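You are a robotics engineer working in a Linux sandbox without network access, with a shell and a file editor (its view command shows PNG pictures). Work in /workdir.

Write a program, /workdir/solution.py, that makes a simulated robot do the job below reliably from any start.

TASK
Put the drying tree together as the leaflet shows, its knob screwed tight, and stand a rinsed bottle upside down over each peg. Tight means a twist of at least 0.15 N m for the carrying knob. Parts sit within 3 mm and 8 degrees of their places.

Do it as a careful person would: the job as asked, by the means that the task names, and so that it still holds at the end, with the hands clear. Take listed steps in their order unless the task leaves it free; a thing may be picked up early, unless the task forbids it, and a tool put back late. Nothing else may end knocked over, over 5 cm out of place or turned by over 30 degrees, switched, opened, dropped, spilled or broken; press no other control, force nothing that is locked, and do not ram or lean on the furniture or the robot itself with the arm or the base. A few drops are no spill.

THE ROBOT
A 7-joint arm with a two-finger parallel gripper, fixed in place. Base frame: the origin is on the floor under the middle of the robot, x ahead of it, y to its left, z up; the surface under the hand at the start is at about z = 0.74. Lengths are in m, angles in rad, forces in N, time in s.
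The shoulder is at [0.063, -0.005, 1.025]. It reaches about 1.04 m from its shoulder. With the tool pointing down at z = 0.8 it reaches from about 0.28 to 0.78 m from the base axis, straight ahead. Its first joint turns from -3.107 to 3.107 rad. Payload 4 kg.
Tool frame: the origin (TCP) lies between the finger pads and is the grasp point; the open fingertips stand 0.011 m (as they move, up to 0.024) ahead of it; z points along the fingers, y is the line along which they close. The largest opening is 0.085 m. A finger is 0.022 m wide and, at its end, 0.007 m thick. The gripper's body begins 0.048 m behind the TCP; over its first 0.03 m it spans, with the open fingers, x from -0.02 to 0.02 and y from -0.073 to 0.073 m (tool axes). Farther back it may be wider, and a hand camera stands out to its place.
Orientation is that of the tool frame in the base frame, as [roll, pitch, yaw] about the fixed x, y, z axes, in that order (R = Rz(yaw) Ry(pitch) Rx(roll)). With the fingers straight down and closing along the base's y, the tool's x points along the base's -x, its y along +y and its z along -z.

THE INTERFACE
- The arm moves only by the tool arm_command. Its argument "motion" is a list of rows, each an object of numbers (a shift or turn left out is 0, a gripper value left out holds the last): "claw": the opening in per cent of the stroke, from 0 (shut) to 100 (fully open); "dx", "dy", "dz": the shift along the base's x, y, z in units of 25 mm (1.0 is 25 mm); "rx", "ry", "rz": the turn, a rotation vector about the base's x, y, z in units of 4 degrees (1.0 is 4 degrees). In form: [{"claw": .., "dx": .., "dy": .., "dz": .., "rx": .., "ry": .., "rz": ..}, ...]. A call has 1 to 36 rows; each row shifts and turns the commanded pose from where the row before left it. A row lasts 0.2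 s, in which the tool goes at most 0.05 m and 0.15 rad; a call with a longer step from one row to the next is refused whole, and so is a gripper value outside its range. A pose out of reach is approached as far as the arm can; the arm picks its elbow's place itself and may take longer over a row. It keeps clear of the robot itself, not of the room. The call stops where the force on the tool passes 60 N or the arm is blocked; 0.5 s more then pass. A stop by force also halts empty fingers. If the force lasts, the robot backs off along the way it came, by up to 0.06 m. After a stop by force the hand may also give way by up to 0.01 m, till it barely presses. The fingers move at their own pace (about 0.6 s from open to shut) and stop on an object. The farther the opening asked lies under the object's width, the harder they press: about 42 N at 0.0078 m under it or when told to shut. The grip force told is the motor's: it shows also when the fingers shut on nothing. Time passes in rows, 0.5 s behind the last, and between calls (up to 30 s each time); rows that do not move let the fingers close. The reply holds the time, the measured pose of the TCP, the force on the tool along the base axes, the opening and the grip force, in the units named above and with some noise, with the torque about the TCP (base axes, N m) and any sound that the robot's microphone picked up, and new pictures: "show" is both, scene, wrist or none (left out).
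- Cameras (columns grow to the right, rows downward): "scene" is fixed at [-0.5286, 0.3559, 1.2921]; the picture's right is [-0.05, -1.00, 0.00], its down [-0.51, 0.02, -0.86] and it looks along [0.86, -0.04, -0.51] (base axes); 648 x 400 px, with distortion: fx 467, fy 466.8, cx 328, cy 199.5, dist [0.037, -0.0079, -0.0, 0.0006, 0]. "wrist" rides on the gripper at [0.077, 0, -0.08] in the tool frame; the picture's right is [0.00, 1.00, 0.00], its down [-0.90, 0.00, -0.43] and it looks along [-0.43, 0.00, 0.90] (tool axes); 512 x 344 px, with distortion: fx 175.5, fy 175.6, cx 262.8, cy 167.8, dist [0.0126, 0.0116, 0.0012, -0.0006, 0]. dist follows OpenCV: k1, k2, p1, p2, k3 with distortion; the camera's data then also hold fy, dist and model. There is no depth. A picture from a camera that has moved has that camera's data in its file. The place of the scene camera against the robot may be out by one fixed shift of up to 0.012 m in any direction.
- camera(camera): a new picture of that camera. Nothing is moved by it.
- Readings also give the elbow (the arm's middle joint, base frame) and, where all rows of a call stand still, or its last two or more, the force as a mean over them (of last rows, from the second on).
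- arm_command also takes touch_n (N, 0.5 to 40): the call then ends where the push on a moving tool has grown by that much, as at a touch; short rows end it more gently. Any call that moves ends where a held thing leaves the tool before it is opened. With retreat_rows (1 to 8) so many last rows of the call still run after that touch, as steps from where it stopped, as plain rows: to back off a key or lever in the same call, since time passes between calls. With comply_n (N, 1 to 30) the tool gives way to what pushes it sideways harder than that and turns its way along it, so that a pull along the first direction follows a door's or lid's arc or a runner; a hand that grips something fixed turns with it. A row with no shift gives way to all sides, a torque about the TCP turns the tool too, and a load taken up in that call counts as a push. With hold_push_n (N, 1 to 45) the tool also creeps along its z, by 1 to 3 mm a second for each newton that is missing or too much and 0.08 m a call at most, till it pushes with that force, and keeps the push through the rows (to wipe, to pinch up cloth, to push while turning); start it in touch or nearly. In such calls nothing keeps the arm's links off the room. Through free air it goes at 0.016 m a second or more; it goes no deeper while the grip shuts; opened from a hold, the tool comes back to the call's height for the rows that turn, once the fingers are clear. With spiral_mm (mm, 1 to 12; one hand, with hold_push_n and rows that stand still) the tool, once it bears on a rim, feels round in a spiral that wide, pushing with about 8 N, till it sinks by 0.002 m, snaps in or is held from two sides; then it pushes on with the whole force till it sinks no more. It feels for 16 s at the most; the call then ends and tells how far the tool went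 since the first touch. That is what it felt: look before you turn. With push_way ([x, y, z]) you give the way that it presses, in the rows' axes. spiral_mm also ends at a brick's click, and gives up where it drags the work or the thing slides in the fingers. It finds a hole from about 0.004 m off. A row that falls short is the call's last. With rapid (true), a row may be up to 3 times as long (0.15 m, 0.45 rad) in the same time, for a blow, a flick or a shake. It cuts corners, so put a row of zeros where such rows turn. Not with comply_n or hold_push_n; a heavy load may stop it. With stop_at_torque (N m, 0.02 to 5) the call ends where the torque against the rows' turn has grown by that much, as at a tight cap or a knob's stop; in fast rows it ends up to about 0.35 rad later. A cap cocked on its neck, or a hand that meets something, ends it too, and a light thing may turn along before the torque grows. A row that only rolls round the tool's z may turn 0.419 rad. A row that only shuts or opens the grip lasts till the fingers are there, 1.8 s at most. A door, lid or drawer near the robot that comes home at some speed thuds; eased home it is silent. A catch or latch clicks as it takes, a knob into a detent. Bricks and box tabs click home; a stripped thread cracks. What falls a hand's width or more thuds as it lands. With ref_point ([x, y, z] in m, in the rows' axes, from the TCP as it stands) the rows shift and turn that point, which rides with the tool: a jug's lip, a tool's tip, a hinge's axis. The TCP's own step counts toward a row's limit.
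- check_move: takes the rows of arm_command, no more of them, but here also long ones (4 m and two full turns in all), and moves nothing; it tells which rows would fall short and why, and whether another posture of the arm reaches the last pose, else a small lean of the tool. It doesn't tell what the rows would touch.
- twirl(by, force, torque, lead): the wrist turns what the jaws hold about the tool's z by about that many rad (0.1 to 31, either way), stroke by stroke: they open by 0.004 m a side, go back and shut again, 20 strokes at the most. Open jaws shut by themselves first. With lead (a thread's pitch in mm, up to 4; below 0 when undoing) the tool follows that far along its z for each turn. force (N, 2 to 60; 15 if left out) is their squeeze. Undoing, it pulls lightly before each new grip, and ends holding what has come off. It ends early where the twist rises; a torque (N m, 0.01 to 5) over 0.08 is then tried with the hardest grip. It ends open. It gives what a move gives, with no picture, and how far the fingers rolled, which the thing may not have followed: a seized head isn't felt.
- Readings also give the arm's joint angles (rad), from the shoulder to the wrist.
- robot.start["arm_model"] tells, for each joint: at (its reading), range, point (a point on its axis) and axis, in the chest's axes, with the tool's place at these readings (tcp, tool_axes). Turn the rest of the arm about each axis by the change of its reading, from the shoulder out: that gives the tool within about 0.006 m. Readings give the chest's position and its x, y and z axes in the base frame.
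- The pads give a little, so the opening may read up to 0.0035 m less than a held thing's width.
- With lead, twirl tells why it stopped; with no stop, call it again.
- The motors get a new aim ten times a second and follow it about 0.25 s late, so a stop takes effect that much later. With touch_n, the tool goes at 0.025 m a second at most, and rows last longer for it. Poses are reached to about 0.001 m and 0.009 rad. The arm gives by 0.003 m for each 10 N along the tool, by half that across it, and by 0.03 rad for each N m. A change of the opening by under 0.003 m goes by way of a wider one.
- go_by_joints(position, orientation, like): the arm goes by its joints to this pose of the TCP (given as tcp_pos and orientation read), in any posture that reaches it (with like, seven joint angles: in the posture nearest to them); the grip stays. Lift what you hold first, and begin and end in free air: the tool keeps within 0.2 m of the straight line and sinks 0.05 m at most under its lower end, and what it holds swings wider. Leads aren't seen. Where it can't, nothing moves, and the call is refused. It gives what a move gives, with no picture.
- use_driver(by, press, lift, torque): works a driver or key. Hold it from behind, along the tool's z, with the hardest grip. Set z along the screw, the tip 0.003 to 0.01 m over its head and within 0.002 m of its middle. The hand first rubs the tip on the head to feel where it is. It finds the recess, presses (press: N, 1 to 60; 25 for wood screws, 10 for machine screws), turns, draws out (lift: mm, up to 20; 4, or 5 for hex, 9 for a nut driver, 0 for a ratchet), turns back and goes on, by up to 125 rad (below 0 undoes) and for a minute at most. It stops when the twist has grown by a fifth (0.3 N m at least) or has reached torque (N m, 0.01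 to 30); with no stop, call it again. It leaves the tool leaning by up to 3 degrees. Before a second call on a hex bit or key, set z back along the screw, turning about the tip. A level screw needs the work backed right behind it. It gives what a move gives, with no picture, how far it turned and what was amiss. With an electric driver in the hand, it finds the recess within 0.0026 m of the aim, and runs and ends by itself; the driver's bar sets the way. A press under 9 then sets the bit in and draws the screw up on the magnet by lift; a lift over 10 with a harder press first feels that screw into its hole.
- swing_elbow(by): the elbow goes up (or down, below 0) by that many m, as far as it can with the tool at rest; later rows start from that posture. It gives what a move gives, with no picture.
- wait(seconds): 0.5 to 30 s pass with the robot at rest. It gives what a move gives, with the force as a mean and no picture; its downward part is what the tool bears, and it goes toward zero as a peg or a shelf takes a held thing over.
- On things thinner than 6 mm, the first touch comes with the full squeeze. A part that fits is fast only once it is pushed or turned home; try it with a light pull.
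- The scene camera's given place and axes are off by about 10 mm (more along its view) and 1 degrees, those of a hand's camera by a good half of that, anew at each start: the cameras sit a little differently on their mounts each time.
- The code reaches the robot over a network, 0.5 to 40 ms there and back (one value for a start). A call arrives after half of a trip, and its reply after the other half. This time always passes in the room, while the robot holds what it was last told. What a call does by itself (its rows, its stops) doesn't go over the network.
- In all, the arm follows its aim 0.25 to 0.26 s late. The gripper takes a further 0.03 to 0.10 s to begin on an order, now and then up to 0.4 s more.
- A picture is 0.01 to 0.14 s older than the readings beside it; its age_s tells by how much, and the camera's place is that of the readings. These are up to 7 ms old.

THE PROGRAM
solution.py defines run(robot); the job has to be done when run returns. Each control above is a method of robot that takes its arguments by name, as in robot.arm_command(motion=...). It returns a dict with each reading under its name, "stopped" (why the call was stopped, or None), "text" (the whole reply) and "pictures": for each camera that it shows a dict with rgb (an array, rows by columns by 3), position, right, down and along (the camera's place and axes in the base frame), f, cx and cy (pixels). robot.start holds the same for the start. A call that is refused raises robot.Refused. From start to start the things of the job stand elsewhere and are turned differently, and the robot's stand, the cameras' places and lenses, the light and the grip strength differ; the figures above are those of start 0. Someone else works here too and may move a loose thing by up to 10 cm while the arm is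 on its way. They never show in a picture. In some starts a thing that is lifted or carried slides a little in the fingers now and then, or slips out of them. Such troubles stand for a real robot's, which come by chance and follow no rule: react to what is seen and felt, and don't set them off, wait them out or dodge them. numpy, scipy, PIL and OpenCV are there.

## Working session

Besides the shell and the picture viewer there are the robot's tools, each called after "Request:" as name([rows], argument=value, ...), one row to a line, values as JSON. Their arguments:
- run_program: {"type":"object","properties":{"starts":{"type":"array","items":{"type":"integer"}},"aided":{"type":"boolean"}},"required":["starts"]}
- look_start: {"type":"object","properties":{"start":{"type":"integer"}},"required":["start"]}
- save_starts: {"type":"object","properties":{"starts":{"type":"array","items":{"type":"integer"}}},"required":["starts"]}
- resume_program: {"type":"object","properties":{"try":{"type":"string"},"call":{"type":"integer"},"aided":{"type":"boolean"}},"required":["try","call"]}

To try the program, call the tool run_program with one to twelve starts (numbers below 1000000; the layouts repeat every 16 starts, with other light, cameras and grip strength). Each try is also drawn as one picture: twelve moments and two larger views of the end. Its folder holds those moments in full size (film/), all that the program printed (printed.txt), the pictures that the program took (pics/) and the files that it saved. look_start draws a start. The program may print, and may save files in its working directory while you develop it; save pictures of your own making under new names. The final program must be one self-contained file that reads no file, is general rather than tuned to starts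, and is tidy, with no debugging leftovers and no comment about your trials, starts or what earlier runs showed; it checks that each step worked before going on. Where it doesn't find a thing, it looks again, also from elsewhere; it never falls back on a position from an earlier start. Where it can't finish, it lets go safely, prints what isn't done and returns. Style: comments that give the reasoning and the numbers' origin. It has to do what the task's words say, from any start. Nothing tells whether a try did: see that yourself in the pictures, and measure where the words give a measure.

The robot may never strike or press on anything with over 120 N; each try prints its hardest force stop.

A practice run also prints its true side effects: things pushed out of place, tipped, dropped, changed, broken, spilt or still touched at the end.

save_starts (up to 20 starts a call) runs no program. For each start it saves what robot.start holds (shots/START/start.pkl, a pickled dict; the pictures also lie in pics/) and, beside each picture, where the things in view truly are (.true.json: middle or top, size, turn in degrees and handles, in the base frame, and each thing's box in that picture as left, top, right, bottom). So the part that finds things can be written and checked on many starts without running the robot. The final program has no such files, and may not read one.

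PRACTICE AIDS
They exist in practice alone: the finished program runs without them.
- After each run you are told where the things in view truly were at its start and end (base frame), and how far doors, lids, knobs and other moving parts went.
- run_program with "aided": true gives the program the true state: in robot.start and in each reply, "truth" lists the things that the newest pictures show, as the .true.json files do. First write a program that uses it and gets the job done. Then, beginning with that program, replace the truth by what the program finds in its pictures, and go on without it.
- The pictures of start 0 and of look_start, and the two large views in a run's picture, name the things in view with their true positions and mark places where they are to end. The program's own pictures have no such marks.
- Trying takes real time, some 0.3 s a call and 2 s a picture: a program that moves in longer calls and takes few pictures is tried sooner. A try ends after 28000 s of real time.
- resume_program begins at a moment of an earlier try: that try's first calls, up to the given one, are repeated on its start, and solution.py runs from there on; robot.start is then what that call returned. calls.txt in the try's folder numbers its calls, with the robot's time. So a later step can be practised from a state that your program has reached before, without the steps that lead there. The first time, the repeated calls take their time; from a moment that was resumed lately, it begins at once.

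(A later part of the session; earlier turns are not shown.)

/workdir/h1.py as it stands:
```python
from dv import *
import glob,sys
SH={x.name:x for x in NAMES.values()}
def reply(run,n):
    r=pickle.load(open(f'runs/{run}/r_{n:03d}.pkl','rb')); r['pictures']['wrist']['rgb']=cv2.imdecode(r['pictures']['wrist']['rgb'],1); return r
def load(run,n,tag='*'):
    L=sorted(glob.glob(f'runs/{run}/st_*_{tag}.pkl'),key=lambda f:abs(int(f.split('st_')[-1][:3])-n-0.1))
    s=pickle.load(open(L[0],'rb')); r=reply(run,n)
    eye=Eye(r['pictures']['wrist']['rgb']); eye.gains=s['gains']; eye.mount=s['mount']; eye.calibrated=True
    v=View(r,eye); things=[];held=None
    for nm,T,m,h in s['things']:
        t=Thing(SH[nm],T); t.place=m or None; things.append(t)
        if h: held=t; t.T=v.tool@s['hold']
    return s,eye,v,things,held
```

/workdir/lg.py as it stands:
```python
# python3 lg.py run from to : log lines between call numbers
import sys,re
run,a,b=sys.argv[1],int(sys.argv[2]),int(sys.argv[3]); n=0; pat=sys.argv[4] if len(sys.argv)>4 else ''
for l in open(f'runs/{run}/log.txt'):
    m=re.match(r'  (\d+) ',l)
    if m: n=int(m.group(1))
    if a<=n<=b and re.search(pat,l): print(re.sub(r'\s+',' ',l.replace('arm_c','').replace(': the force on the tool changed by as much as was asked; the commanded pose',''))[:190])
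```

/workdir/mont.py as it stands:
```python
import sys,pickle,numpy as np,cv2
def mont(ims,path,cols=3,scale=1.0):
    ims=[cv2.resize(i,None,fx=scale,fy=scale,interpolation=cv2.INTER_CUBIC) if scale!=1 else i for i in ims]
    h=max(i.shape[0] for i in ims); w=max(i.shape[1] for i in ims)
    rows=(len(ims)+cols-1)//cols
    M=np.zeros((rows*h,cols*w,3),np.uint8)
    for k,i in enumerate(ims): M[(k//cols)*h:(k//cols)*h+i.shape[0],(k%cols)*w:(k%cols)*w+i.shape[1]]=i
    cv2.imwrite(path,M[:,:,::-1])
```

```bash
cd /workdir && python3 lg.py 012_start16 0 135 | cut -c1-170
```

```text
 1 1s claw100 d [0. 0. 0.] z271.6 F [-0.01, -0.23, 0.23] w85.4 
 2 2s pic d [0. 0. 0.] z271.6 F [0.04, -0.1, -0.11] w85.4 
 3 3s d [-0.1 0.5 78.5] res [-0.1 0.5 0.1 0. 0. 0. ] z350.1 F [0.0, -1.1, 0.2] w85.4 
 4 6s go_by d [-44.5 -28.1 0. ] q [0.53, 0.3, -0.04, 1.35, 0.01, 1.48, 1.57] z350.1 F [-0.8, 0.2, -1.0] w85.4 
 5 7s pic d [ 0.1 0.1 -0.3] z349.8 F [-0.41, 0.15, 0.27] w85.4 
 6 12s go_by d [-0.6 -0.1 0.5] q [0.59, 0.06, 0.04, 1.71, -0.01, 1.02, 0.02] z350.3 F [-0.1, -0.4, 0.2] w85.4 
 7 13s pic d [ 0.2 -0.1 -0.1] z350.2 F [-0.23, -0.24, -0.17] w85.4 
 8 18s go_by d [ 0.8 0.4 -0.1] q [0.56, 0.3, 0.01, 1.35, -0.0, 1.48, -1.55] z350.1 F [-0.9, -0.1, 0.3] w85.4 
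 9 19s pic d [ 0. -0.1 0.1] z350.2 F [0.08, 0.03, 0.05] w85.4 
 10 22s go_by d [-129.7 129.4 -150.6] q [0.96, 0.41, -0.01, 1.71, 0.0, 1.03, -1.96] z199.6 F [0.3, -0.4, 0.7] w85.4 
 11 22s pic d [ 0.5 -0.2 0.4] z200.0 F [0.1, -0.11, 0.27] w85.4 
 12 26s go_by d [0.5 0. 0.1] q [0.94, 0.41, -0.04, 1.7, 0.02, 1.03, -0.8] z200.1 F [-0.4, 0.4, 0.7] w85.4 
 13 27s pic d [-0.1 0. 0. ] z200.1 F [0.12, -0.07, -0.24] w85.4 
 14 31s go_by d [0.1 0.1 0.1] q [0.97, 0.41, -0.01, 1.7, 0.01, 1.03, 0.4] z200.2 F [-0.6, -0.1, 0.7] w85.4 
 15 32s pic d [-0.3 0.2 0. ] z200.2 F [-0.16, 0.07, -0.12] w85.4 
 16 36s go_by d [-0.5 -0.4 0. ] q [0.93, 0.4, -0.06, 1.71, 0.03, 1.03, 1.55] z200.2 F [0.8, 0.4, -0.5] w85.4 
 17 37s pic d [0. 0. 0.1] z200.3 F [0.12, -0.25, 0.14] w85.4 
 18 41s go_by d [ 169.6 -113.6 79.4] q [0.5, 0.27, 0.01, 1.67, -0.09, 0.96, 0.34] z279.7 F [0.2, -0.1, 0.6] w85.4 
 19 42s pic d [0.2 0. 0. ] z279.7 F [-0.27, 0.33, 0.27] w85.4 
 20 46s go_by d [-261.1 262.4 0.1] q [1.32, 0.4, -0.05, 1.48, 0.19, 1.05, -0.66] z279.8 F [0.2, -0.4, -0.8] w85.4 
 21 46s pic d [ 0.5 -0.2 0.1] z279.9 F [0.06, 0.34, 0.1] w85.4 
 22 50s go_by d [ 194. -236.1 0.1] q [0.65, 0.17, 0.02, 1.79, -0.05, 0.92, 0.17] z280.0 F [0.3, 0.0, -0.1] w85.4 
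 23 51s pic d [-0.1 0.5 -0.2] z279.8 F [0.14, 0.24, 0.11] w85.4 
 24 55s go_by d [-188.2 92.4 -79.7] q [1.1, 0.33, -0.07, 1.82, 0.03, 0.99, 1.36] z200.1 F [-0.3, 0.1, 0.0] w85.4 
 25 56s pic d [ 0.6 -0.3 0. ] z200.1 F [0.04, 0.02, 0.11] w85.4 
 26 60s go_by d [0.1 0. 0.1] q [1.15, 0.33, -0.01, 1.82, 0.0, 0.99, 0.22] z200.2 F [0.4, 0.2, 0.8] w85.4 
 27 61s pic d [-0.2 0.1 0. ] z200.2 F [0.2, -0.12, -0.14] w85.4 
 28 65s go_by d [-0.2 0.1 0.2] q [1.16, 0.33, 0.01, 1.83, -0.01, 0.98, -0.96] z200.4 F [-0.5, -0.3, -0.5] w85.4 
 29 66s pic d [ 0.1 0. -0.1] z200.3 F [-0.12, 0.0, 0.25] w85.4 
 30 70s go_by d [0.3 0.2 0. ] q [1.17, 0.33, 0.02, 1.83, -0.01, 0.98, -2.13] z200.3 F [-0.5, 0.4, -0.2] w85.4 
 31 70s pic d [0. 0.1 0. ] z200.3 F [0.04, -0.19, 0.3] w85.4 
 32 79s go_by d [ 168.8 -114.3 79.8] q [0.54, 0.11, -0.08, 1.87, -0.04, 0.9, 0.18] z280.1 F [-0.5, 0.4, 0.5] w85.4 
 33 80s pic d [-0.1 0. 0. ] z280.1 F [-0.15, -0.16, -0.07] w85.4 
 34 84s go_by d [-93.3 150.4 1.1] q [1.02, 0.25, -0.07, 1.68, 0.09, 0.99, -0.34] z281.2 F [0.8, 0.0, -1.1] w85.4 
 35 86s go_by d [-167.6 112.6 -1.3] q [1.52, 0.39, -0.03, 1.49, 0.22, 1.08, -0.85] z279.9 F [-0.6, 0.9, -0.2] w85.4 
 36 87s pic d [ 0.4 -0.1 0.2] z280.1 F [0.07, -0.13, 0.14] w85.4 
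DISH drip d [-0.7 -0.4 0. ] lean 0.0/0 yaw 2.4 
 37 94s go_by d [ 64.1 101.6 90.8] q [1.46, 0.7, 0.0, 0.66, 0.2, 1.62, -0.93] z370.9 F [0.2, 0.0, -0.2] w85.4 
 38 96s go_by d [-163.5 65.3 -90.5] q [1.7, 0.85, -0.04, 0.67, 0.24, 1.46, -0.94] z280.4 F [0.0, 1.1, 0.3] w85.4 
 39 98s pic d [-1.7 -0.6 -0.2] z280.2 F [-0.06, -0.07, 0.05] w85.4 
 40 102s go_by d [ 406.3 -189.4 1.7] q [0.91, 0.64, -0.04, 1.05, 0.04, 1.28, -0.12] z281.9 F [0.0, 0.7, -0.3] w85.4 
 41 105s go_by d [ 152.5 -368.9 -1.9] q [0.11, 0.43, -0.04, 1.43, -0.16, 1.08, 0.7] z280.0 F [-0.3, -0.2, 0.5] w85.4 
 42 106s pic d [-0.1 0.5 0.1] z280.1 F [0.2, -0.12, -0.22] w85.4 
SEARCH missing [] 
SURVEY missing [] [-0. 0.5 0.7 10.3 7.6 0.2] 
TAKE large peg star [202.1 646.2 771. ] lean 0 real 306s 
 43 137s claw32 d [ 0. 0. -0.1] z280.0 F [-0.26, -0.3, -0.22] w26.7 
 44 139s go_by d [-93.1 109.9 67.2] q [0.33, 0.28, -0.08, 1.43, -0.14, 1.23, 0.68] z347.2 F [0.4, -0.3, 0.3] w26.7 
 45 141s go_by d [ -80.5 285.8 -133.3] q [0.96, 0.85, -0.04, 0.85, 0.03, 1.44, 0.5] z213.9 F [0.7, 0.5, 0.4] w26.7 
 46 142s go_by d [-129.9 98. -97.1] q [1.22, 1.0, -0.02, 0.84, 0.03, 1.3, 0.51] z116.8 F [-0.5, 0.5, -0.8] w26.7 
 47 144s pic d [0.2 0.1 1.1] z117.9 F [-0.13, -0.01, -0.32] w26.7 
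 TRACK large [-0.7 0.3 0.1] lean 0.1/0 yaw -0.1 547/0.95 
 SETTLE large [-0.8 0.3 0. ] lean 0.0/0 yaw -0.2 547/0.95 
 49 145s d [ 0.4 0.6 -0.2] res [ 0.1 0.3 -0.3 0. 0.1 -0. ] z117.7 F [0.8, 0.1, 0.2] w26.7 
 50 149s touch d [ 0.2 -0.2 -77.5] res [ 0.3 0.1 2.2 -0. -0.4 -0. ] z40.2 F [-0.2, 0.8, 0.2] w26.7 
 51 150s claw0 d [ 0. -0.2 -0.2] z40.0 F [0.01, 0.01, 0.16] w14.5 
 52 150s pic d [0. 0. 0.] z40.0 F [0.13, -0.01, 0.23] w14.5 
 53 152s d [-0.8 0.1 75.7] res [-0.8 0.1 -2. 0.1 -0. 0. ] z115.7 F [0.4, 0.2, 0.4] w16.6 
 SEEMING [-0.3 -0.7 -0.1 0.2 -0.3 -0.1] 0.65 
PUT at [ 0. 0. 22.] slant 0 camz -0.00 
 54 154s go_by d [0.4 0. 3.3] q [1.21, 0.99, -0.04, 0.86, 0.04, 1.28, 0.5] z119.0 F [-0.2, -0.2, 2.7] w0.1 the held thing left the tool; the commanded pose is now the mea
PRINT Trouble: stopped on the way: the held thing left the tool; the commanded pose is now the measured one 
 55 154s claw0 d [-0.5 -0.7 -3.3] z115.7 F [-0.11, 0.01, 0.35] w0.1 
PRINT Trouble: the large peg star slipped out of the fingers 
 56 155s go_by d [ -4.5 -16.4 65. ] q [1.21, 0.9, -0.05, 0.86, 0.04, 1.38, 0.5] z180.7 F [-0.2, -0.1, 0.1] w0.1 
 57 163s go_by d [-153.1 22.6 99.2] q [1.48, 0.83, 0.04, 0.67, -0.02, 1.64, -2.07] z279.9 F [0.1, -1.1, -0.2] w0.1 
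 58 164s pic d [ 0.2 0. -0.4] z279.5 F [-0.19, 0.12, -0.29] w0.1 
 59 166s go_by d [ -8.8 -72.8 118.1] q [1.48, 0.63, 0.04, 0.68, -0.02, 1.83, -2.07] z397.6 F [-0.3, -0.1, 0.2] w0.1 
 60 170s go_by d [ -19.6 44. -117.7] q [1.6, 0.57, -0.01, 1.19, 0.21, 1.21, -0.88] z279.9 F [-0.3, -0.1, 0.2] w0.1 
 61 171s pic d [0.1 0.1 0.2] z280.1 F [0.02, 0.0, 0.08] w0.1 
SEARCH missing [] 
TAKE large peg star [212.4 629.7 771. ] lean 0 real 371s 
 62 175s claw32 d [ 0. 0. -0.1] z280.0 F [0.15, -0.11, 0.08] w26.5 
 63 180s go_by d [ 194.4 1.2 -162.2] q [1.19, 0.95, -0.02, 0.96, 0.02, 1.24, 0.46] z117.8 F [0.3, -0.9, 0.2] w26.5 
 64 181s pic d [-0.2 0.1 0.1] z117.9 F [-0.21, 0.17, -0.21] w26.5 
 TRACK large [-1.3 -0.4 -0.1] lean 0.1/0 yaw -0.1 544/0.96 
 SETTLE large [-1.3 -0.4 -0. ] lean 0.0/0 yaw -0.1 551/0.96 
 66 182s d [ 1.1 -0.6 0. ] res [ 0.8 -0.3 -0. -0.1 -0.1 0.1] z117.9 F [0.4, 0.3, -0.5] w26.5 
 67 186s touch d [ -0.6 1.7 -79.6] res [0.2 1.4 0.4 0.1 0.3 0. ] z38.3 F [1.0, 0.0, -0.4] w26.5 
 68 187s claw0 d [0. 0. 0.] z38.3 F [-0.07, 0.07, 0.21] w14.6 
 69 187s pic d [ 0. -0.1 0. ] z38.3 F [-0.21, 0.29, 0.06] w14.6 
 70 189s d [-1.4 -0.3 80.3] res [-1.4 -0.3 0.7 0. 0. 0. ] z118.6 F [-0.3, 0.2, 0.1] w14.6 
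 SEEMING [-0.3 -0.9 0.6 -0.3 -0.4 -0. ] 0.67 
PUT at [ 0. 0. 22.] slant 0 camz 0.00 
 71 191s go_by d [-14.3 -38.6 123.8] q [1.17, 0.75, -0.06, 0.96, 0.04, 1.44, 0.46] z242.4 F [-0.5, -0.3, -0.2] w14.6 
 72 198s go_by d [ -71.9 -136.6 39. ] q [1.2, 0.35, -0.05, 1.51, 0.02, 1.28, 2.45] z281.4 F [-0.7, -1.1, -0.7] w14.6 
 73 199s go_by d [ 9.4 26.8 -46.4] q [1.23, 0.45, -0.02, 1.51, 0.01, 1.18, 2.46] z235.0 F [-0.9, -0.2, -1.1] w14.6 
 74 199s pic d [ 0. -0.2 0.4] z235.4 F [-0.21, 0.07, -0.59] w14.6 
 HELD large [-0.6 -0.6 -0.7] lean 0.3/0 yaw 0.1 623/0.88 cl 0.74/0.67 change [ 0.5 0.1 0.9 -0.3 -0.1 0.2] 
 TREE drip d [-0.6 -0.2 -0. ] lean 0.0/0 yaw 2.4 140/1.00 
 75 202s touch d [ 1. 0.5 -25.2] res [ 0.4 0.1 -0.5 0.1 0.1 0.1] z210.2 F [0.3, 0.1, 0.1] w14.6 
 76 202s pic d [0.1 0.2 0.5] z210.7 F [-0.14, -0.09, -0.21] w14.6 
 HELD large [ 0.1 0.2 -0.3] lean 0.3/0 yaw -0.5 618/0.88 cl 0.73/0.67 change [-0.1 0. -0.1 0. -0. -0. ] 
 TREE drip d [-0.4 -0.2 -0.1] lean 0.0/0 yaw 2.4 157/0.99 
 77 204s touch d [ -1.2 -0.6 -16.2] res [-0.9 -0.2 -0.1 -0.4 -0.3 0.3] z194.5 F [-0.5, -0.4, -0.5] w14.6 
 78 205s touch d [ 1. -0.8 -5.8] res [ 0.1 -1. 1.1 0.5 -0. -0.3] z188.7 F [-0.6, 0.1, -0.6] w14.6 
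 79 206s touch d [ 0.7 1.3 -15.2] res [ 0.8 0.3 -1.1 -0.5 0.5 -0.1] z173.5 F [-0.6, -2.0, 0.1] w14.6 
 80 211s touch d [ 0.2 -0.2 -110. ] res [ 1. 0.1 -0.1 -0. -0.4 0.1] z63.5 F [0.3, -0.3, -0.6] w14.0 
 81 213s touch d [-0.5 0. -3.2] res [ 0.5 0.1 0.7 -0.1 -0. 0.4] z60.3 F [1.9, -1.5, 0.5] w14.0 
 82 214s pic d [-0.1 0. -0.1] z60.2 F [1.88, -1.74, 0.43] w14.0 
 HELD large [-0.6 -0. -0.7] lean 0.1/0 yaw 0.4 575/0.83 cl 0.69/0.67 change [ 1. 0.7 -0.6 -0. 0.1 0.4] 
 TREE drip d [-0.6 -0.6 -0.1] lean 0.0/0 yaw 2.4 163/0.83 
 83 215s claw32 d [-0.7 0.1 0. ] z60.2 F [0.84, -0.24, -0.05] w26.7 
 84 218s d [ -0.2 0.7 174.2] res [-0.2 0.7 -0.6 0.1 -0.1 -0. ] z234.4 F [0.1, 0.4, -0.2] w26.7 
 85 219s pic d [ 0.2 0. -0.5] z233.9 F [0.04, 0.19, -0.17] w26.7 
 TREE drip d [-0.5 -0.2 -0.2] lean 0.0/0 yaw 2.4 220/1.00 large [-0.7 -0.3 -0.3] lean 0.2/0 yaw -0.5 302/0.99 
 TRACK large [-0.7 -0.3 -0.4] lean 0.4/0 yaw -0.5 300/0.99 off [-0.3 -0.1 -0.2] 
TAKE spacer sleeve [592.5 169.4 775. ] lean 0 real 443s 
 86 225s claw47 d [0. 0. 0.] z233.9 F [-0.04, -0.2, 0.26] w40.0 
 87 227s go_by d [216.7 -85.8 -38.4] q [0.74, 0.59, -0.06, 1.41, 0.04, 1.14, 1.96] z195.5 F [0.6, 0.1, 0.1] w40.0 
 88 230s go_by d [ 162.1 -193.2 -44.5] q [0.29, 0.72, -0.03, 1.32, 0.02, 1.1, 1.51] z151.0 F [-0.5, -0.2, -0.2] w40.0 
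 89 230s pic d [-0.2 0.4 0.2] z151.2 F [0.05, -0.1, -0.17] w40.0 
 TRACK spacer [-0.6 0.3 -0. ] lean 0.0/0 yaw -33.0 58/1.00 
 SETTLE spacer [-0.6 0.4 -0. ] lean 0.0/0 yaw -33.0 58/1.00 
 91 231s d [-0.2 0.1 0.1] res [-0.3 0.2 0. -0.3 0.1 0.3] z151.3 F [0.0, 0.4, 0.2] w40.0 
 92 235s touch d [ 1.1 -0.6 -79.9] res [ 0.8 -0.4 0.1 0.2 -0. 0.2] z71.4 F [0.4, -0.5, -0.2] w40.0 
 93 236s claw0 d [0. 0. 0.] z71.4 F [0.21, -0.24, -0.16] w28.2 
 94 237s pic d [0. 0. 0.] z71.4 F [0.1, -0.09, 0.13] w28.2 
 95 238s d [-1.6 -0.5 80.2] res [-1.6 -0.5 0.3 -0. 0. -0.1] z151.6 F [0.3, -0.9, -0.3] w28.2 
 SEEMING [-0. -0.7 0.2 0.2 0.2 0.1] 0.86 
PUT at [ 0. 0. 52.] slant 0 camz 0.00 
 96 240s go_by d [-85.6 108.4 81.8] q [0.53, 0.57, -0.04, 1.32, 0.02, 1.25, 1.5] z233.4 F [-0.1, 0.3, -0.6] w28.2 
 97 243s go_by d [-287.8 84.6 34.9] q [1.11, 0.24, -0.06, 1.7, 0.02, 1.19, 0.9] z268.3 F [-0.7, 0.2, -1.3] w28.2 
 98 243s pic d [ 0.3 0. -0.4] z267.9 F [-0.03, -0.34, -0.55] w28.2 
 HELD spacer [-0.1 -0.2 -0.6] lean 0.1/0 yaw -0.0 67/0.87 cl 0.76/0.86 change [ 0.3 -0.7 0.1 0.3 0.2 0.3] 
 TREE drip d [-1. -0.2 -0.2] lean 0.0/0 yaw 2.4 166/1.00 large [-1.1 -0.2 -0.4] lean 0.4/0 yaw -0.4 217/1.00 
 99 245s touch d [ 0.1 0. -24.2] res [ 0. -0. 0.4 -0.1 0.2 0.1] z243.7 F [0.7, -0.3, -0.8] w28.2 
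 100 246s pic d [0.1 0.1 0.5] z244.2 F [-0.23, 0.05, -0.34] w28.2 
 HELD spacer [ 0. 0.1 -0.3] lean 0.1/0 yaw 0.4 67/0.85 cl 0.75/0.86 change [ 0.2 0.1 0. -0. -0. 0.1] 
 TREE drip d [-0.6 -0.4 -0.2] lean 0.0/0 yaw 2.4 176/1.00 large [-0.8 -0.3 -0.4] lean 0.5/0 yaw -0.4 235/0.98 
 101 249s touch d [ 0.4 -0.4 -17.7] res [ 0.1 0.1 -0.8 0. 0.1 -0. ] z226.5 F [0.9, 0.1, -0.5] w28.2 
 102 250s touch d [-1.1 0. -5.7] res [-1. 0.1 0.5 -0.1 0.1 0.1] z220.8 F [0.3, -0.5, -0.3] w28.2 
 103 251s touch d [ 1.8 0.1 -13.5] res [ 0.8 0.2 -0. -0. 0.4 0.1] z207.3 F [-2.5, 0.1, -0.1] w28.2 
 104 255s touch d [ -0.4 0.1 -82.6] res [ 0.4 0.3 -1.6 -0.2 -0. -0.2] z124.7 F [-0.6, -2.1, 1.9] w28.2 
 105 256s touch d [-0.2 -0.1 -0.8] res [ 0.2 0.2 1.6 0. -0.1 -0. ] z123.9 F [0.3, -1.2, 0.2] w28.2 
 106 256s pic d [ 0. -0.1 -0.1] z123.8 F [-0.09, -0.86, 0.52] w28.2 
 HELD spacer [-0.2 -0.1 0.2] lean 0.3/0 yaw 0.9 23/0.78 cl 0.77/0.86 change [ 0.1 0.3 0. -0.2 -0.1 -0.5] 
 TREE drip d [-0.4 -0.4 -0.2] lean 0.0/0 yaw 2.4 240/0.97 large [-0.6 0. -0.3] lean 0.2/0 yaw -0.5 354/0.91 
 107 258s claw47 d [-0.1 -0.1 0. ] z123.8 F [0.08, 0.02, -0.08] w40.2 
 108 261s d [ 0.4 0.8 144.6] res [ 0.4 0.8 0.1 0.2 -0. -0. ] z268.4 F [0.5, 0.4, 0.2] w40.2 
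 109 262s pic d [-0.1 -0.2 -0.6] z267.8 F [-0.14, 0.16, -0.19] w40.2 
 TREE drip d [-0.7 -0.5 -0.2] lean 0.0/0 yaw 2.4 182/1.00 large [-1.1 -0.3 -0.2] lean 0.2/0 yaw -0.5 223/0.99 
 TRACK spacer [-0.6 -0.4 -0.2] lean 0.0/0 yaw 0.4 19/1.00 off [ 0.1 0.1 -0. ] 
TAKE small peg star [436.3 525.7 771. ] lean 0 real 502s 
 110 265s claw32 d [ 0. -0.1 0. ] z267.8 F [0.02, 0.24, -0.16] w27.3 
 111 270s go_by d [ 94.2 112.9 -22.4] q [1.06, 0.59, -0.04, 1.24, 0.01, 1.31, -0.45] z245.4 F [0.0, 0.5, 0.0] w27.3 
 112 274s go_by d [ 91.8 75.3 -61.7] q [1.02, 0.93, 0.04, 0.77, -0.03, 1.44, -1.8] z183.7 F [-0.2, 0.8, -0.7] w27.3 
 113 276s go_by d [ 9.5 14.5 -66.2] q [1.02, 1.03, 0.04, 0.77, -0.04, 1.34, -1.79] z117.5 F [0.0, 1.0, -0.6] w27.3 
 114 276s pic d [0. 0.1 0.3] z117.8 F [0.35, 0.35, 0.23] w27.3 
 TRACK small [-0.6 -0.4 0.2] lean 0.1/0 yaw -0.2 293/0.97 
 SETTLE small [-0.7 -0.4 0. ] lean 0.0/0 yaw -0.2 292/0.97 
 116 277s d [0.1 0. 0. ] res [-0.2 0.2 -0.2 -0.1 0.1 -0.2] z117.8 F [0.3, 0.0, 0.6] w27.3 
 117 281s touch d [ 1.2 -1. -80.6] res [ 1. -0.8 -0.8 -0.1 0.1 -0.2] z37.2 F [-0.1, 0.1, -0.4] w27.3 
 118 282s claw0 d [-0.1 0.1 0.8] z38.0 F [-0.08, -0.29, -0.19] w14.5 
 119 283s pic d [0. 0. 0.] z38.0 F [-0.13, -0.17, -0.11] w14.5 
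 120 285s d [-1.4 0.7 80.7] res [-1.4 0.7 0.9 -0.4 0. 0. ] z118.7 F [-0.1, -0.8, -0.1] w14.5 
 SEEMING [ 0.3 0.7 -0.5 -0.2 -0.2 -0. ] 0.75 
PUT at [ 0. 0. 122.] slant 0 camz -0.00 
 121 288s go_by d [-56.9 -88.7 171. ] q [1.01, 0.62, 0.02, 1.03, -0.02, 1.48, -1.81] z289.7 F [0.4, 0.1, 0.4] w0.2 the held thing left the tool; the commanded pose is now
PRINT Trouble: stopped on the way: the held thing left the tool; the commanded pose is now the measured one 
 122 289s claw0 d [ 0.1 0.1 -0.3] z289.4 F [-0.1, 0.23, 0.49] w0.2 
PRINT Trouble: the small peg star slipped out of the fingers 
 123 290s go_by d [-18.8 -28.9 53.9] q [1.02, 0.52, 0.02, 1.03, -0.02, 1.58, -1.81] z343.3 F [-0.5, 0.2, -1.1] w0.2 
 124 291s go_by d [-59.2 19.4 -63.6] q [1.13, 0.52, 0.0, 1.25, -0.0, 1.38, -1.74] z279.7 F [0.2, -0.7, -0.6] w0.2 
 125 292s pic d [ 0.1 -0.1 0.1] z279.8 F [-0.05, 0.37, -0.22] w0.2 
 126 296s go_by d [-28.3 -28.1 -0.1] q [1.18, 0.27, -0.07, 1.66, 0.16, 0.98, -0.53] z279.7 F [-0.3, 0.4, -0.3] w0.2 
 127 297s pic d [ 0.1 0.1 -0.2] z279.5 F [0.18, -0.24, -0.18] w0.2 
SEARCH missing [] 
TAKE small peg star [434.6 500. 771. ] lean 0 real 545s 
 128 301s claw32 d [-0.3 0.1 0.1] z279.6 F [0.05, -0.26, -0.04] w26.7 
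 129 303s go_by d [ 147.9 35.5 -162.4] q [0.94, 0.81, -0.02, 1.24, 0.01, 1.09, -0.05] z117.2 F [1.2, 0.1, 0.2] w26.7 
 130 304s pic d [-0.3 0.1 0.4] z117.6 F [-0.05, 0.22, 0.06] w26.7 
 TRACK small [-1.2 -0.1 0.3] lean 0.2/0 yaw -0.1 295/0.97 
 SETTLE small [-1.2 -0.1 0. ] lean 0.0/0 yaw -0.1 293/0.97 
 132 305s d [ 1.1 -0.1 0.4] res [0.6 0.2 0. 0.1 0.1 0.3] z118.0 F [0.3, -0.7, -0.6] w26.7 
 133 309s touch d [ -2.1 -0.6 -79.7] res [-1.5 -0.4 0.3 -0. 0.1 0.3] z38.3 F [-0.1, 0.0, 0.2] w26.7 
 134 309s claw0 d [ 0.5 -0.2 0.1] z38.4 F [-0.11, 0.13, -0.01] w14.4 
 135 310s pic d [-0.1 0. -0.1] z38.3 F [0.38, 0.04, 0.09] w14.4 
```

View /workdir/runs/012_start16/film.png

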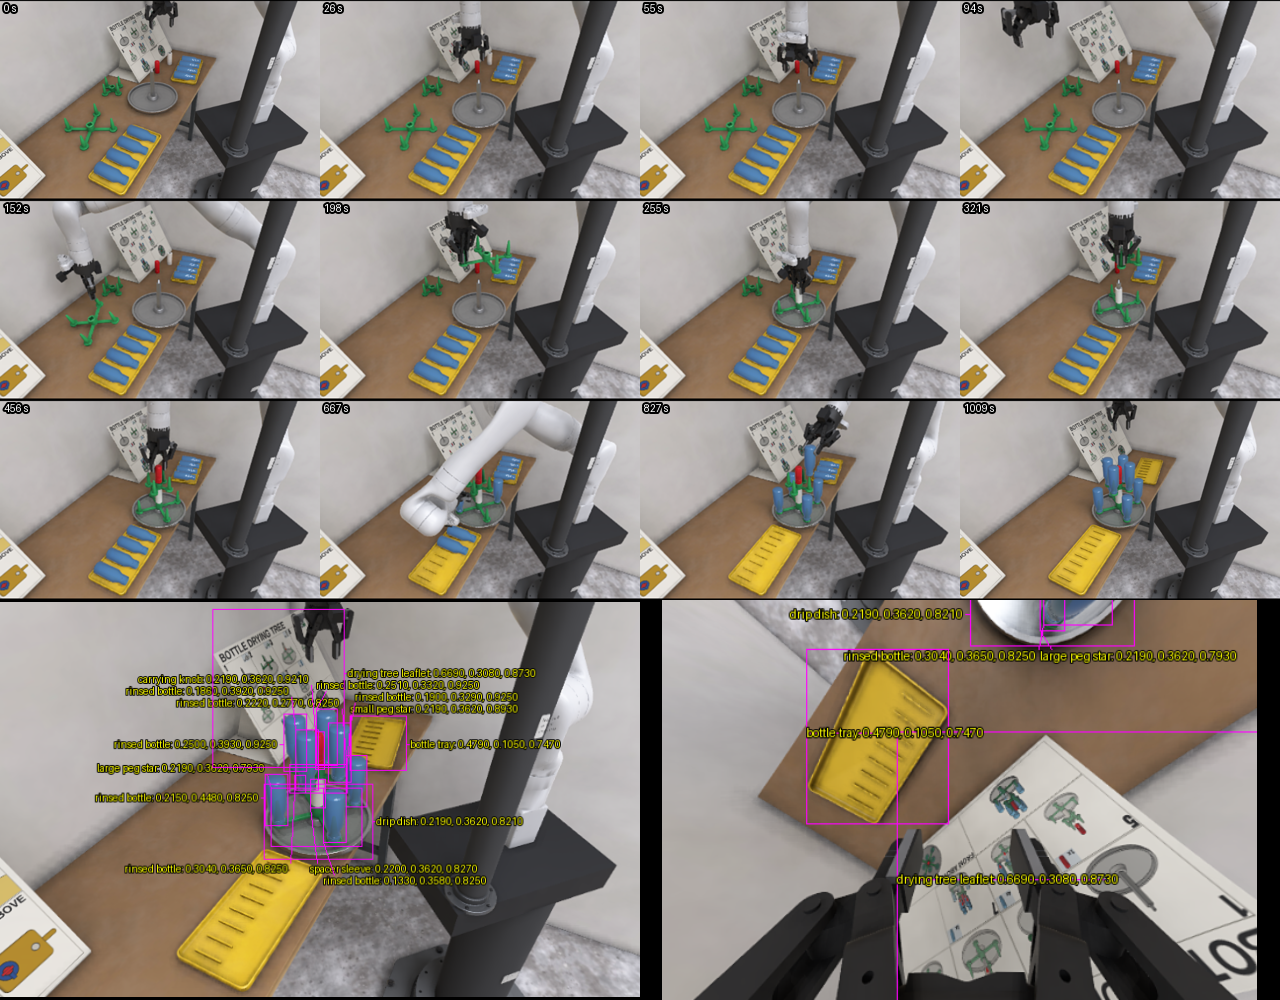

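```bash
cd /workdir && python3 lg.py 012_start31 76 86 | cut -c1-170; echo; python3 lg.py 012_start31 232 250 | cut -c1-190; echo; python3 lg.py 012_start16 312 330 | cut -c1-220; echo; python3 lg.py 012_start9 250 258 | cut -c1-170;  python3 lg.py 012_start19 264 272 | cut -c1-170
```

```text
 76 182s d [ 0.8 -0.4 144.2] res [ 0.8 -0.4 -1.1 0. 0. 0. ] z267.1 F [-0.9, 1.0, -0.3] w40.5 
 77 183s pic d [0. 0. 0.2] z267.3 F [0.0, -0.05, -0.05] w40.5 
 TREE drip d [ 0.1 -0.5 -0.1] lean 0.0/0 yaw 1.6 182/1.00 large [-0.6 0.2 -0.2] lean 0.6/0 yaw 0.3 221/0.99 
 TRACK spacer [-0.4 -0.8 -0.1] lean 0.2/0 yaw -0.4 13/1.00 off [-0.4 -0.3 0. ] 
TAKE small peg star [624.9 64.3 771. ] lean 0 real 392s 
 78 186s claw32 d [ 0. 0. -0.1] z267.2 F [0.07, -0.19, -0.12] w27.1 
 79 190s go_by d [ 221.8 152.4 -149.5] q [0.04, 0.77, 0.0, 1.32, 0.0, 1.04, 1.54] z117.7 F [-0.9, 0.6, 0.8] w27.1 
 80 191s pic d [0. 0.3 0.1] z117.8 F [0.31, 0.02, 0.26] w27.1 
 TRACK small [29.9 94.3 -0. ] lean 0.0/0 yaw 0.0 298/0.00 
PRINT Trouble: the small peg star is no longer where it was 
 81 200s go_by d [-145.3 -41.3 162.5] q [-0.02, 0.29, 0.04, 1.6, -0.01, 1.25, -1.33] z280.3 F [-0.8, 0.5, -0.2] w27.1 
 82 201s pic d [-0.1 0.2 -0.3] z280.0 F [0.08, -0.23, -0.32] w27.1 
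 83 204s go_by d [ 0. 220.4 0. ] q [0.44, 0.39, -0.01, 1.45, 0.0, 1.3, -1.84] z280.0 F [-0.1, 0.5, -0.6] w27.1 
 84 204s pic d [ 0.1 -0.3 0.2] z280.2 F [0.27, -0.25, -0.25] w27.1 
 85 215s go_by d [ -40.3 -219.2 -0.5] q [-0.19, 0.05, -0.03, 1.93, -0.17, 0.94, 0.65] z279.7 F [0.5, 0.5, -0.6] w27.1 
 86 215s pic d [ 0.1 -0.1 0. ] z279.7 F [0.22, 0.07, -0.07] w27.1 
SEARCH missing [] 
TAKE small peg star [595. -30.1 771. ] lean 0 real 431s 

 232 633s d [-0.6 -0.2 90.3] res [-0.6 -0.2 1.5 0.1 -0. 0. ] z221.3 F [-0.1, -0.2, 0.0] w52.4 
 233 634s pic d [-0.3 0.1 -0.4] z220.9 F [0.25, -0.08, -0.16] w52.4 
 TREE drip d [-0.1 -0.8 -0.1] lean 0.0/0 yaw 0.6 75/1.00 large [-0.4 -0.3 -0.1] lean 0.5/0 yaw -0.4 103/0.98 small [-0.6 -0.6 -0.5] lean 0.6/0 yaw -0.0 202/0.92 
 TRACK bottle [ 0.4 -1. -0.8] lean 0.1/180 85/0.92 off [-0.7 -0.9 -0. ] 
TAKE bottle [421.6 249.2 763.5] lean 90 real 930s 
 234 636s claw61 d [0. 0. 0.] z220.9 F [-0.05, 0.4, 0.08] w52.4 
 235 642s go_by d [ 4.2 301.9 -101.6] q [0.52, 1.0, -0.04, 1.0, -0.01, 1.69, 2.55] z119.3 F [-0.3, -0.1, 0.0] w52.4 
 236 642s pic d [0. 0. 0.2] z119.5 F [-0.15, -0.07, 0.13] w52.4 
 TRACK bottle [-0.3 0.1 -1.3] lean 90.1/90 116/1.00 
 SETTLE bottle [-0.3 0.1 -1.2] lean 90.0/90 115/1.00 
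 238 643s d [-0.8 1.2 0. ] res [-0.7 0.9 0.7 0. 0.1 0.2] z119.5 F [0.5, 0.7, -0.5] w52.4 
 239 648s touch d [ 2.1 0.7 -80.9] res [ 1.4 1.6 -0.2 0.3 -0.2 -0.1] z38.6 F [-0.8, -0.8, 2.0] w52.4 stopped in row 5 now lies on the ro stopped in row 5:the force on the tool changed by as 
 240 649s d [-0.9 -1.6 79.6] res [-0.9 -1.6 -1.3 0. -0.1 -0.1] z118.2 F [0.5, -0.2, 1.3] w52.4 
PRINT Trouble: the hand touched something on its way to the bottle 
TAKE bottle [426.2 129.2 763. ] lean 90 real 942s 
 241 650s claw61 d [-0.1 0. -0.3] z117.9 F [-0.02, 0.32, -0.09] w52.4 
 242 653s go_by d [ -1.6 -124.6 0.5] q [0.24, 0.61, -0.06, 1.69, -0.01, 1.02, 2.88] z118.4 F [-0.1, -0.3, -0.3] w52.4 
 243 654s pic d [0. 0.1 0. ] z118.4 F [0.23, 0.07, -0.08] w52.4 
 TRACK bottle [-0.7 -0.1 -1.2] lean 90.0/90 137/1.00 
 SETTLE bottle [-0.7 -0.1 -1. ] lean 90.0/90 137/1.00 
 245 654s d [-1.3 0.3 0.4] res [-0.1 0.6 0.3 0.3 -0.3 0.2] z118.8 F [0.0, 0.5, -0.6] w52.4 
 246 658s touch d [ -1.8 -1.4 -81.1] res [-1.9 -0.8 -0.8 -0. 0.3 -0.1] z37.7 F [0.0, 0.2, -0.4] w52.4 
 247 659s claw0 d [-0.1 -0.1 -0.1] z37.6 F [0.02, -0.08, 0.18] w39.9 
 248 660s pic d [0. 0. 0.] z37.6 F [0.0, 0.24, 0.24] w39.9 
 249 662s d [-0.5 0.7 81.3] res [-0.5 0.7 0.1 0.1 -0.1 -0. ] z118.9 F [-1.4, -0.7, 1.0] w39.9 
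 SEEMING [ 0.2 1.4 0.6 -0.2 -1.4 0.8] 0.93 
PUT at [-60.8 -60.8 7.5] slant 80 camz -0.98 
 250 666s go_by d [-64. 74.5 68.1] q [0.35, 0.47, -0.28, 1.69, 0.11, 1.18, 2.76] z187.0 F [0.4, 0.1, 0.2] w39.9 

 312 800s d [ 0.1 -0.8 80.4] res [ 0.1 -0.8 -0.2 0.1 -0.1 0. ] z119.0 F [0.1, 0.1, -0.1] w39.8 
 SEEMING [ 0.6 -0.9 0.2 0.4 -0.5 -0.5] 0.94 
PUT at [ -0. -44. 7.5] slant 55 camz -0.82 
 313 804s go_by d [ -3.7 -33.8 128.2] q [1.23, 0.86, -0.12, 0.91, -0.2, 1.91, 2.62] z247.2 F [0.4, -0.6, -0.6] w39.8 
 314 808s go_by d [ 8.8 -93.5 9.5] q [1.5, 0.67, -0.07, 1.26, 0.24, 1.83, 1.67] z256.7 F [0.3, 0.4, -0.7] w39.8 
 315 REFUSED go_by_joints go_by_joints was refused: it found no way there; nothing moved [1.5, 0.67, -0.07, 1.26, 0.24, 1.83, 1.67] -> [1.8, 0.49, 0.0, 1.61, 0.67, 1.75, 0.72] 
 316 810s go_by d [ 21.6 -27.5 26. ] q [1.7, 0.58, 0.04, 1.44, 0.44, 1.78, 1.22] z282.7 F [0.4, -1.1, 0.4] w39.8 
 317 REFUSED go_by_joints go_by_joints was refused: it found no way there; nothing moved [1.7, 0.58, 0.04, 1.44, 0.44, 1.78, 1.22] -> [1.8, 0.49, 0.0, 1.61, 0.67, 1.75, 0.72] 
 318 REFUSED go_by_joints go_by_joints was refused: it found no way there; nothing moved [1.7, 0.58, 0.04, 1.44, 0.44, 1.78, 1.22] -> [1.75, 0.53, 0.02, 1.53, 0.55, 1.76, 0.97] 
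PRINT Trouble: go_by_joints was refused: it found no way there; nothing moved 
PUT at [ -0. -44. 7.5] slant 55 camz -0.82 
 319 REFUSED go_by_joints go_by_joints was refused: it found no way there; nothing moved [1.7, 0.58, 0.04, 1.44, 0.44, 1.78, 1.22] -> [1.8, 0.49, 0.0, 1.61, 0.67, 1.75, 0.72] 
 320 REFUSED go_by_joints go_by_joints was refused: it found no way there; nothing moved [1.7, 0.58, 0.04, 1.44, 0.44, 1.78, 1.22] -> [1.75, 0.53, 0.02, 1.53, 0.55, 1.76, 0.97] 
 321 812s go_by d [ 5.8 -5.1 8.8] q [1.71, 0.56, 0.0, 1.48, 0.5, 1.78, 1.09] z291.5 F [-0.9, 0.3, -0.5] w39.8 
 322 REFUSED go_by_joints go_by_joints was refused: it found no way there; nothing moved [1.71, 0.56, 0.0, 1.48, 0.5, 1.78, 1.09] -> [1.75, 0.53, 0.02, 1.53, 0.55, 1.76, 0.97] 
PRINT Trouble: go_by_joints was refused: it found no way there; nothing moved 
PUT at [ -0. -44. 7.5] slant 55 camz -0.82 
 323 816s go_by d [ 71.1 -78. 73.5] q [1.5, 0.4, 0.06, 1.48, 0.49, 1.92, 1.1] z365.0 F [0.1, 0.3, -0.3] w39.8 
 324 820s go_by d [-90.5 -46.5 -82.7] q [0.94, 0.26, 0.04, 1.82, -0.24, 1.63, 0.12] z282.3 F [0.8, 0.6, -0.7] w39.8 
 325 823s go_by d [57.9 96.5 36.1] q [0.35, 0.12, 0.0, 2.17, -0.98, 1.32, -0.86] z318.4 F [-0.7, 0.0, 0.7] w39.8 
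 326 824s pic d [-0.3 0. 0.1] z318.5 F [0.05, -0.07, -0.3] w39.8 
 HELD bottle [-0.7 0.7 0.4] lean 0.6/179 164/0.82 cl 0.86/0.94 change [ 0.8 -0.5 -0.4 0.3 0.1 -0.4] 
 TREE drip d [-0.7 -0.4 -0.3] lean 0.0/0 yaw 2.4 8/1.00 large [-1. -0.3 -0.4] lean 0.4/0 yaw 0.5 0/0.00 small [-0.7 -0.9 -0.1] lean 0.2/0 yaw 0.1 203/0.96 
 327 826s touch d [ 2.1 0.8 -23.5] res [ 1.6 0.2 0.7 -0.4 -0.1 0. ] z295.0 F [0.8, -0.2, 0.8] w39.8 
 328 827s pic d [-0.1 0. 0. ] z295.0 F [-0.09, -0.14, 0.0] w39.8 
 HELD bottle [-0.3 0.8 0.5] lean 0.5/180 160/0.81 cl 0.82/0.94 change [ 0.1 0.2 0.2 -0. -0. 0. ] 
 TREE drip d [-0.7 -0.4 -0.3] lean 0.0/0 yaw 2.4 13/1.00 large [-1. -0.3 -0.4] lean 0.4/0 yaw 0.5 0/0.00 small [-0.7 -0.9 -0.1] lean 0.2/0 yaw 0.1 241/0.96 
 329 828s touch d [ -1.9 -0.2 -16.6] res [-0.5 0. -0.1 0.1 0.3 -0. ] z278.4 F [0.1, 0.1, -0.3] w39.8 
 330 829s touch d [ 0.6 0.2 -6.8] res [ 0.1 0.2 0.1 -0.1 -0.3 0.1] z271.6 F [0.3, -1.2, 0.1] w39.8 

 250 669s d [ 0. 0. -0.1] res [ 0.2 -0.3 1.2 0. 0.1 -0. ] z120.6 F [0.5, 0.0, 0.1] w51.8 
 251 673s touch d [ 0.2 -0.6 -82.7] res [ 0.4 -0.9 -1.5 -0. 0.1 -0. ] z37.9 F [-0.3, -0.2, -0.8] w51.8 
 252 674s claw0 d [0.2 0.9 0.6] z38.5 F [0.0, -0.02, -0.02] w39.9 
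 253 675s pic d [0. 0. 0.] z38.5 F [0.11, 0.18, -0.06] w39.9 
 254 677s d [-1.4 0. 81.9] res [-1.4 0. -0.2 -0.1 -0.1 0. ] z120.4 F [0.3, 0.1, 1.1] w39.9 
 SEEMING [ 0.5 -0.1 -0.3 0.1 -0.6 -0.2] 0.92 
PUT at [44. 0. 7.5] slant 55 camz -0.82 
PRINT Trouble: no free way for the arm 
PUT at [44. 0. 7.5] slant 55 camz -0.82 
PRINT Trouble: no free way for the arm 
PUT at [44. 0. 7.5] slant 55 camz -0.82 
PRINT Trouble: no free way for the arm 
SET DOWN 
 255 686s d [ 1.8 0.1 -1. ] res [ 0.4 0.1 0.9 0.1 -0.1 0. ] z119.4 F [0.0, -0.2, 0.2] w39.9 
 256 690s touch d [ -0.2 0. -76.1] res [ 0.2 0.1 -0.2 -0. -0.2 0.1] z43.3 F [-0.1, 0.1, 0.0] w39.9 
 257 692s touch d [ 1. 0.6 -4.8] res [ 1.2 0.7 2. -0. 0.3 0.2] z38.5 F [0.4, -1.0, 0.7] w39.9 stopped in row 7 now lies on the ro stopped in row 7:the force on the tool c
 258 693s claw61 d [-0.1 0.1 -0.1] z38.4 F [-0.08, -0.12, 0.02] w51.9 
 264 767s d [-0.1 0. 0.3] res [-0.5 -0.4 0.3 0.1 -0.3 0.1] z119.1 F [-0.2, 0.4, 0.5] w52.2 
 265 771s touch d [ 1.3 0.8 -82.3] res [ 0.8 0.4 -2. 0.1 -0.2 -0. ] z36.8 F [-0.6, -0.2, 0.6] w52.2 
 266 772s claw0 d [0. 0.3 0.2] z37.0 F [0.19, 0.01, 0.06] w39.8 
 267 773s pic d [-0.1 0. 0.1] z37.1 F [0.24, 0.09, 0.0] w39.8 
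 268 774s d [-0.8 -0.3 82. ] res [-0.8 -0.3 0. 0. 0. 0. ] z119.1 F [0.6, -0.7, -0.6] w39.8 
 SEEMING [ 0.6 0.8 0.1 -0.1 -0.6 0.2] 0.93 
PUT at [ 0. 44. 7.5] slant 55 camz -0.82 
PRINT Trouble: no free way for the arm 
PUT at [ 0. 44. 7.5] slant 55 camz -0.82 
PRINT Trouble: no free way for the arm 
PUT at [ 0. 44. 7.5] slant 55 camz -0.82 
PRINT Trouble: no free way for the arm 
SET DOWN 
 269 787s d [ 1. 0.1 -1.3] res [ 0.1 -0.2 0.8 0. 0. 0. ] z117.8 F [0.1, -0.4, 0.4] w39.8 
 270 791s touch d [ -1.5 0.5 -75.4] res [-1.4 0.3 0.4 0. 0. 0. ] z42.4 F [0.4, 0.6, -1.0] w39.8 
 271 793s touch d [ 2.9 0.4 -5.7] res [ 1.5 0.7 1.7 -0. 0.1 -0. ] z36.7 F [-0.2, 0.7, 1.6] w39.8 
 272 794s claw61 d [ 0.9 -0.8 -1.2] z35.5 F [-0.61, 0.07, 0.37] w51.7 
```

```bash
cd /workdir && cat t5.py; cat dv.py | head -60; grep -c SLID runs/012_*/log.txt; grep -n "SLID" runs/012_*/log.txt | cut -c1-220
```

```text
from h1 import *
def world(run,n,tag='pick'):
    L=sorted(glob.glob(f'runs/{run}/st_*_{tag}.pkl'),key=lambda f:abs(int(f.split('st_')[-1][:3])-n-0.1)); s=pickle.load(open(L[0],'rb'))
    st=pickle.load(open('shots/%d/start.pkl'%(int(run.split('start')[1])%16),'rb')); W=World(Chain(st)); W.room=Room.__new__(Room); W.room.__dict__.update(s['room'])
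    for nm,T,m,h in s['things']:
        t=Thing(SH[nm],T); t.place=m or None; W.things.append(t)
    return W,s
if __name__=='__main__':
    W,s=world('011_start7',72); t=W.all(SLEEVE)[0]; print([round(o-t.T[:3,3]@n,3) for n,o in W.room.planes], (t.T[:3,3]@W.room.back-W.room.front))
    P,c=grips(t); q,cost=W.columns(t.T@P,HOVER,0); ok=np.nonzero(cost<9)[0]; print(len(P),len(ok))
    g=np.array([W.gaps(q[i],opening(SLEEVE)).min() for i in ok]); o=np.argsort(-g)[:8]; print(g[o]*1e3,c[ok][o],cost[ok][o])
    print([np.round(r[0],2).tolist() for r in W.room.rods[2::2]])
from core import *
from mont import mont
import pickle,time
np.set_printoptions(precision=2,suppress=True,linewidth=170)
NAMES={'drip dish':DISH,'large peg star':LARGE_STAR,'small peg star':SMALL_STAR,'spacer sleeve':SLEEVE,'carrying knob':KNOB,'rinsed bottle':BOTTLE}
def truth_things(tr):
    out=[]
    for t in tr:
        sh=NAMES.get(t['name'])
        if not sh: continue
        c=np.array(t['centre'])
        if sh is BOTTLE and t['tilt']>45:
            T=pose((c[0],c[1],.7635),UP*(t['yaw']+90)*DEG)@pose(turn=(0,np.pi/2,0))@pose((0,0,-.055))
        else: T=pose((c[0],c[1],t['foot_top_z'][0]),UP*t['yaw']*DEG)
        out.append(Thing(sh,T))
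    return out
def draw(view,things,k=2,hand=True):
    im=cv2.resize(np.clip(view.rgb,0,255).astype(np.uint8),None,fx=k,fy=k,interpolation=cv2.INTER_CUBIC).copy()
    if hand:
        cs,_=cv2.findContours(cv2.resize(view.open.astype(np.uint8),None,fx=k,fy=k),cv2.RETR_LIST,cv2.CHAIN_APPROX_SIMPLE); cv2.drawContours(im,cs,-1,(255,255,0),1)
    for t in things:
        l=view.outline(t,view.cover(t,things))
        if not len(l.points): continue
        e=view.edges(l,3)
        for q,m in zip(view.project(l.points)[0],e):
            cv2.circle(im,tuple(((q+.5)*k*8-4).astype(int)),6,(255,0,255) if abs(m)<1.3 else (255,0,0),-1,cv2.LINE_AA,3)
    return im
runs/012_start16/log.txt:0
runs/012_start17/log.txt:0
runs/012_start18/log.txt:0
runs/012_start19/log.txt:0
runs/012_start21/log.txt:1
runs/012_start24/log.txt:0
runs/012_start31/log.txt:0
runs/012_start4/log.txt:0
runs/012_start43/log.txt:0
runs/012_start6/log.txt:1
runs/012_start7/log.txt:0
runs/012_start9/log.txt:0
runs/012_start21/log.txt:177:  HELD carryi [-3.3  0.8 -4.7] lean 5.4/0 53/0.92 cl 0.86/0.89 change [-0.   0.3  4.  -0.1  5.5  0. ] SLID
runs/012_start6/log.txt:506:  HELD bottle [-0.6  0.8  0.1] lean 6.4/177 33/0.79 cl 0.96/0.90 change [-2.4  0.4  7.6 -0.1 -6.4  0.1] SLID
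```

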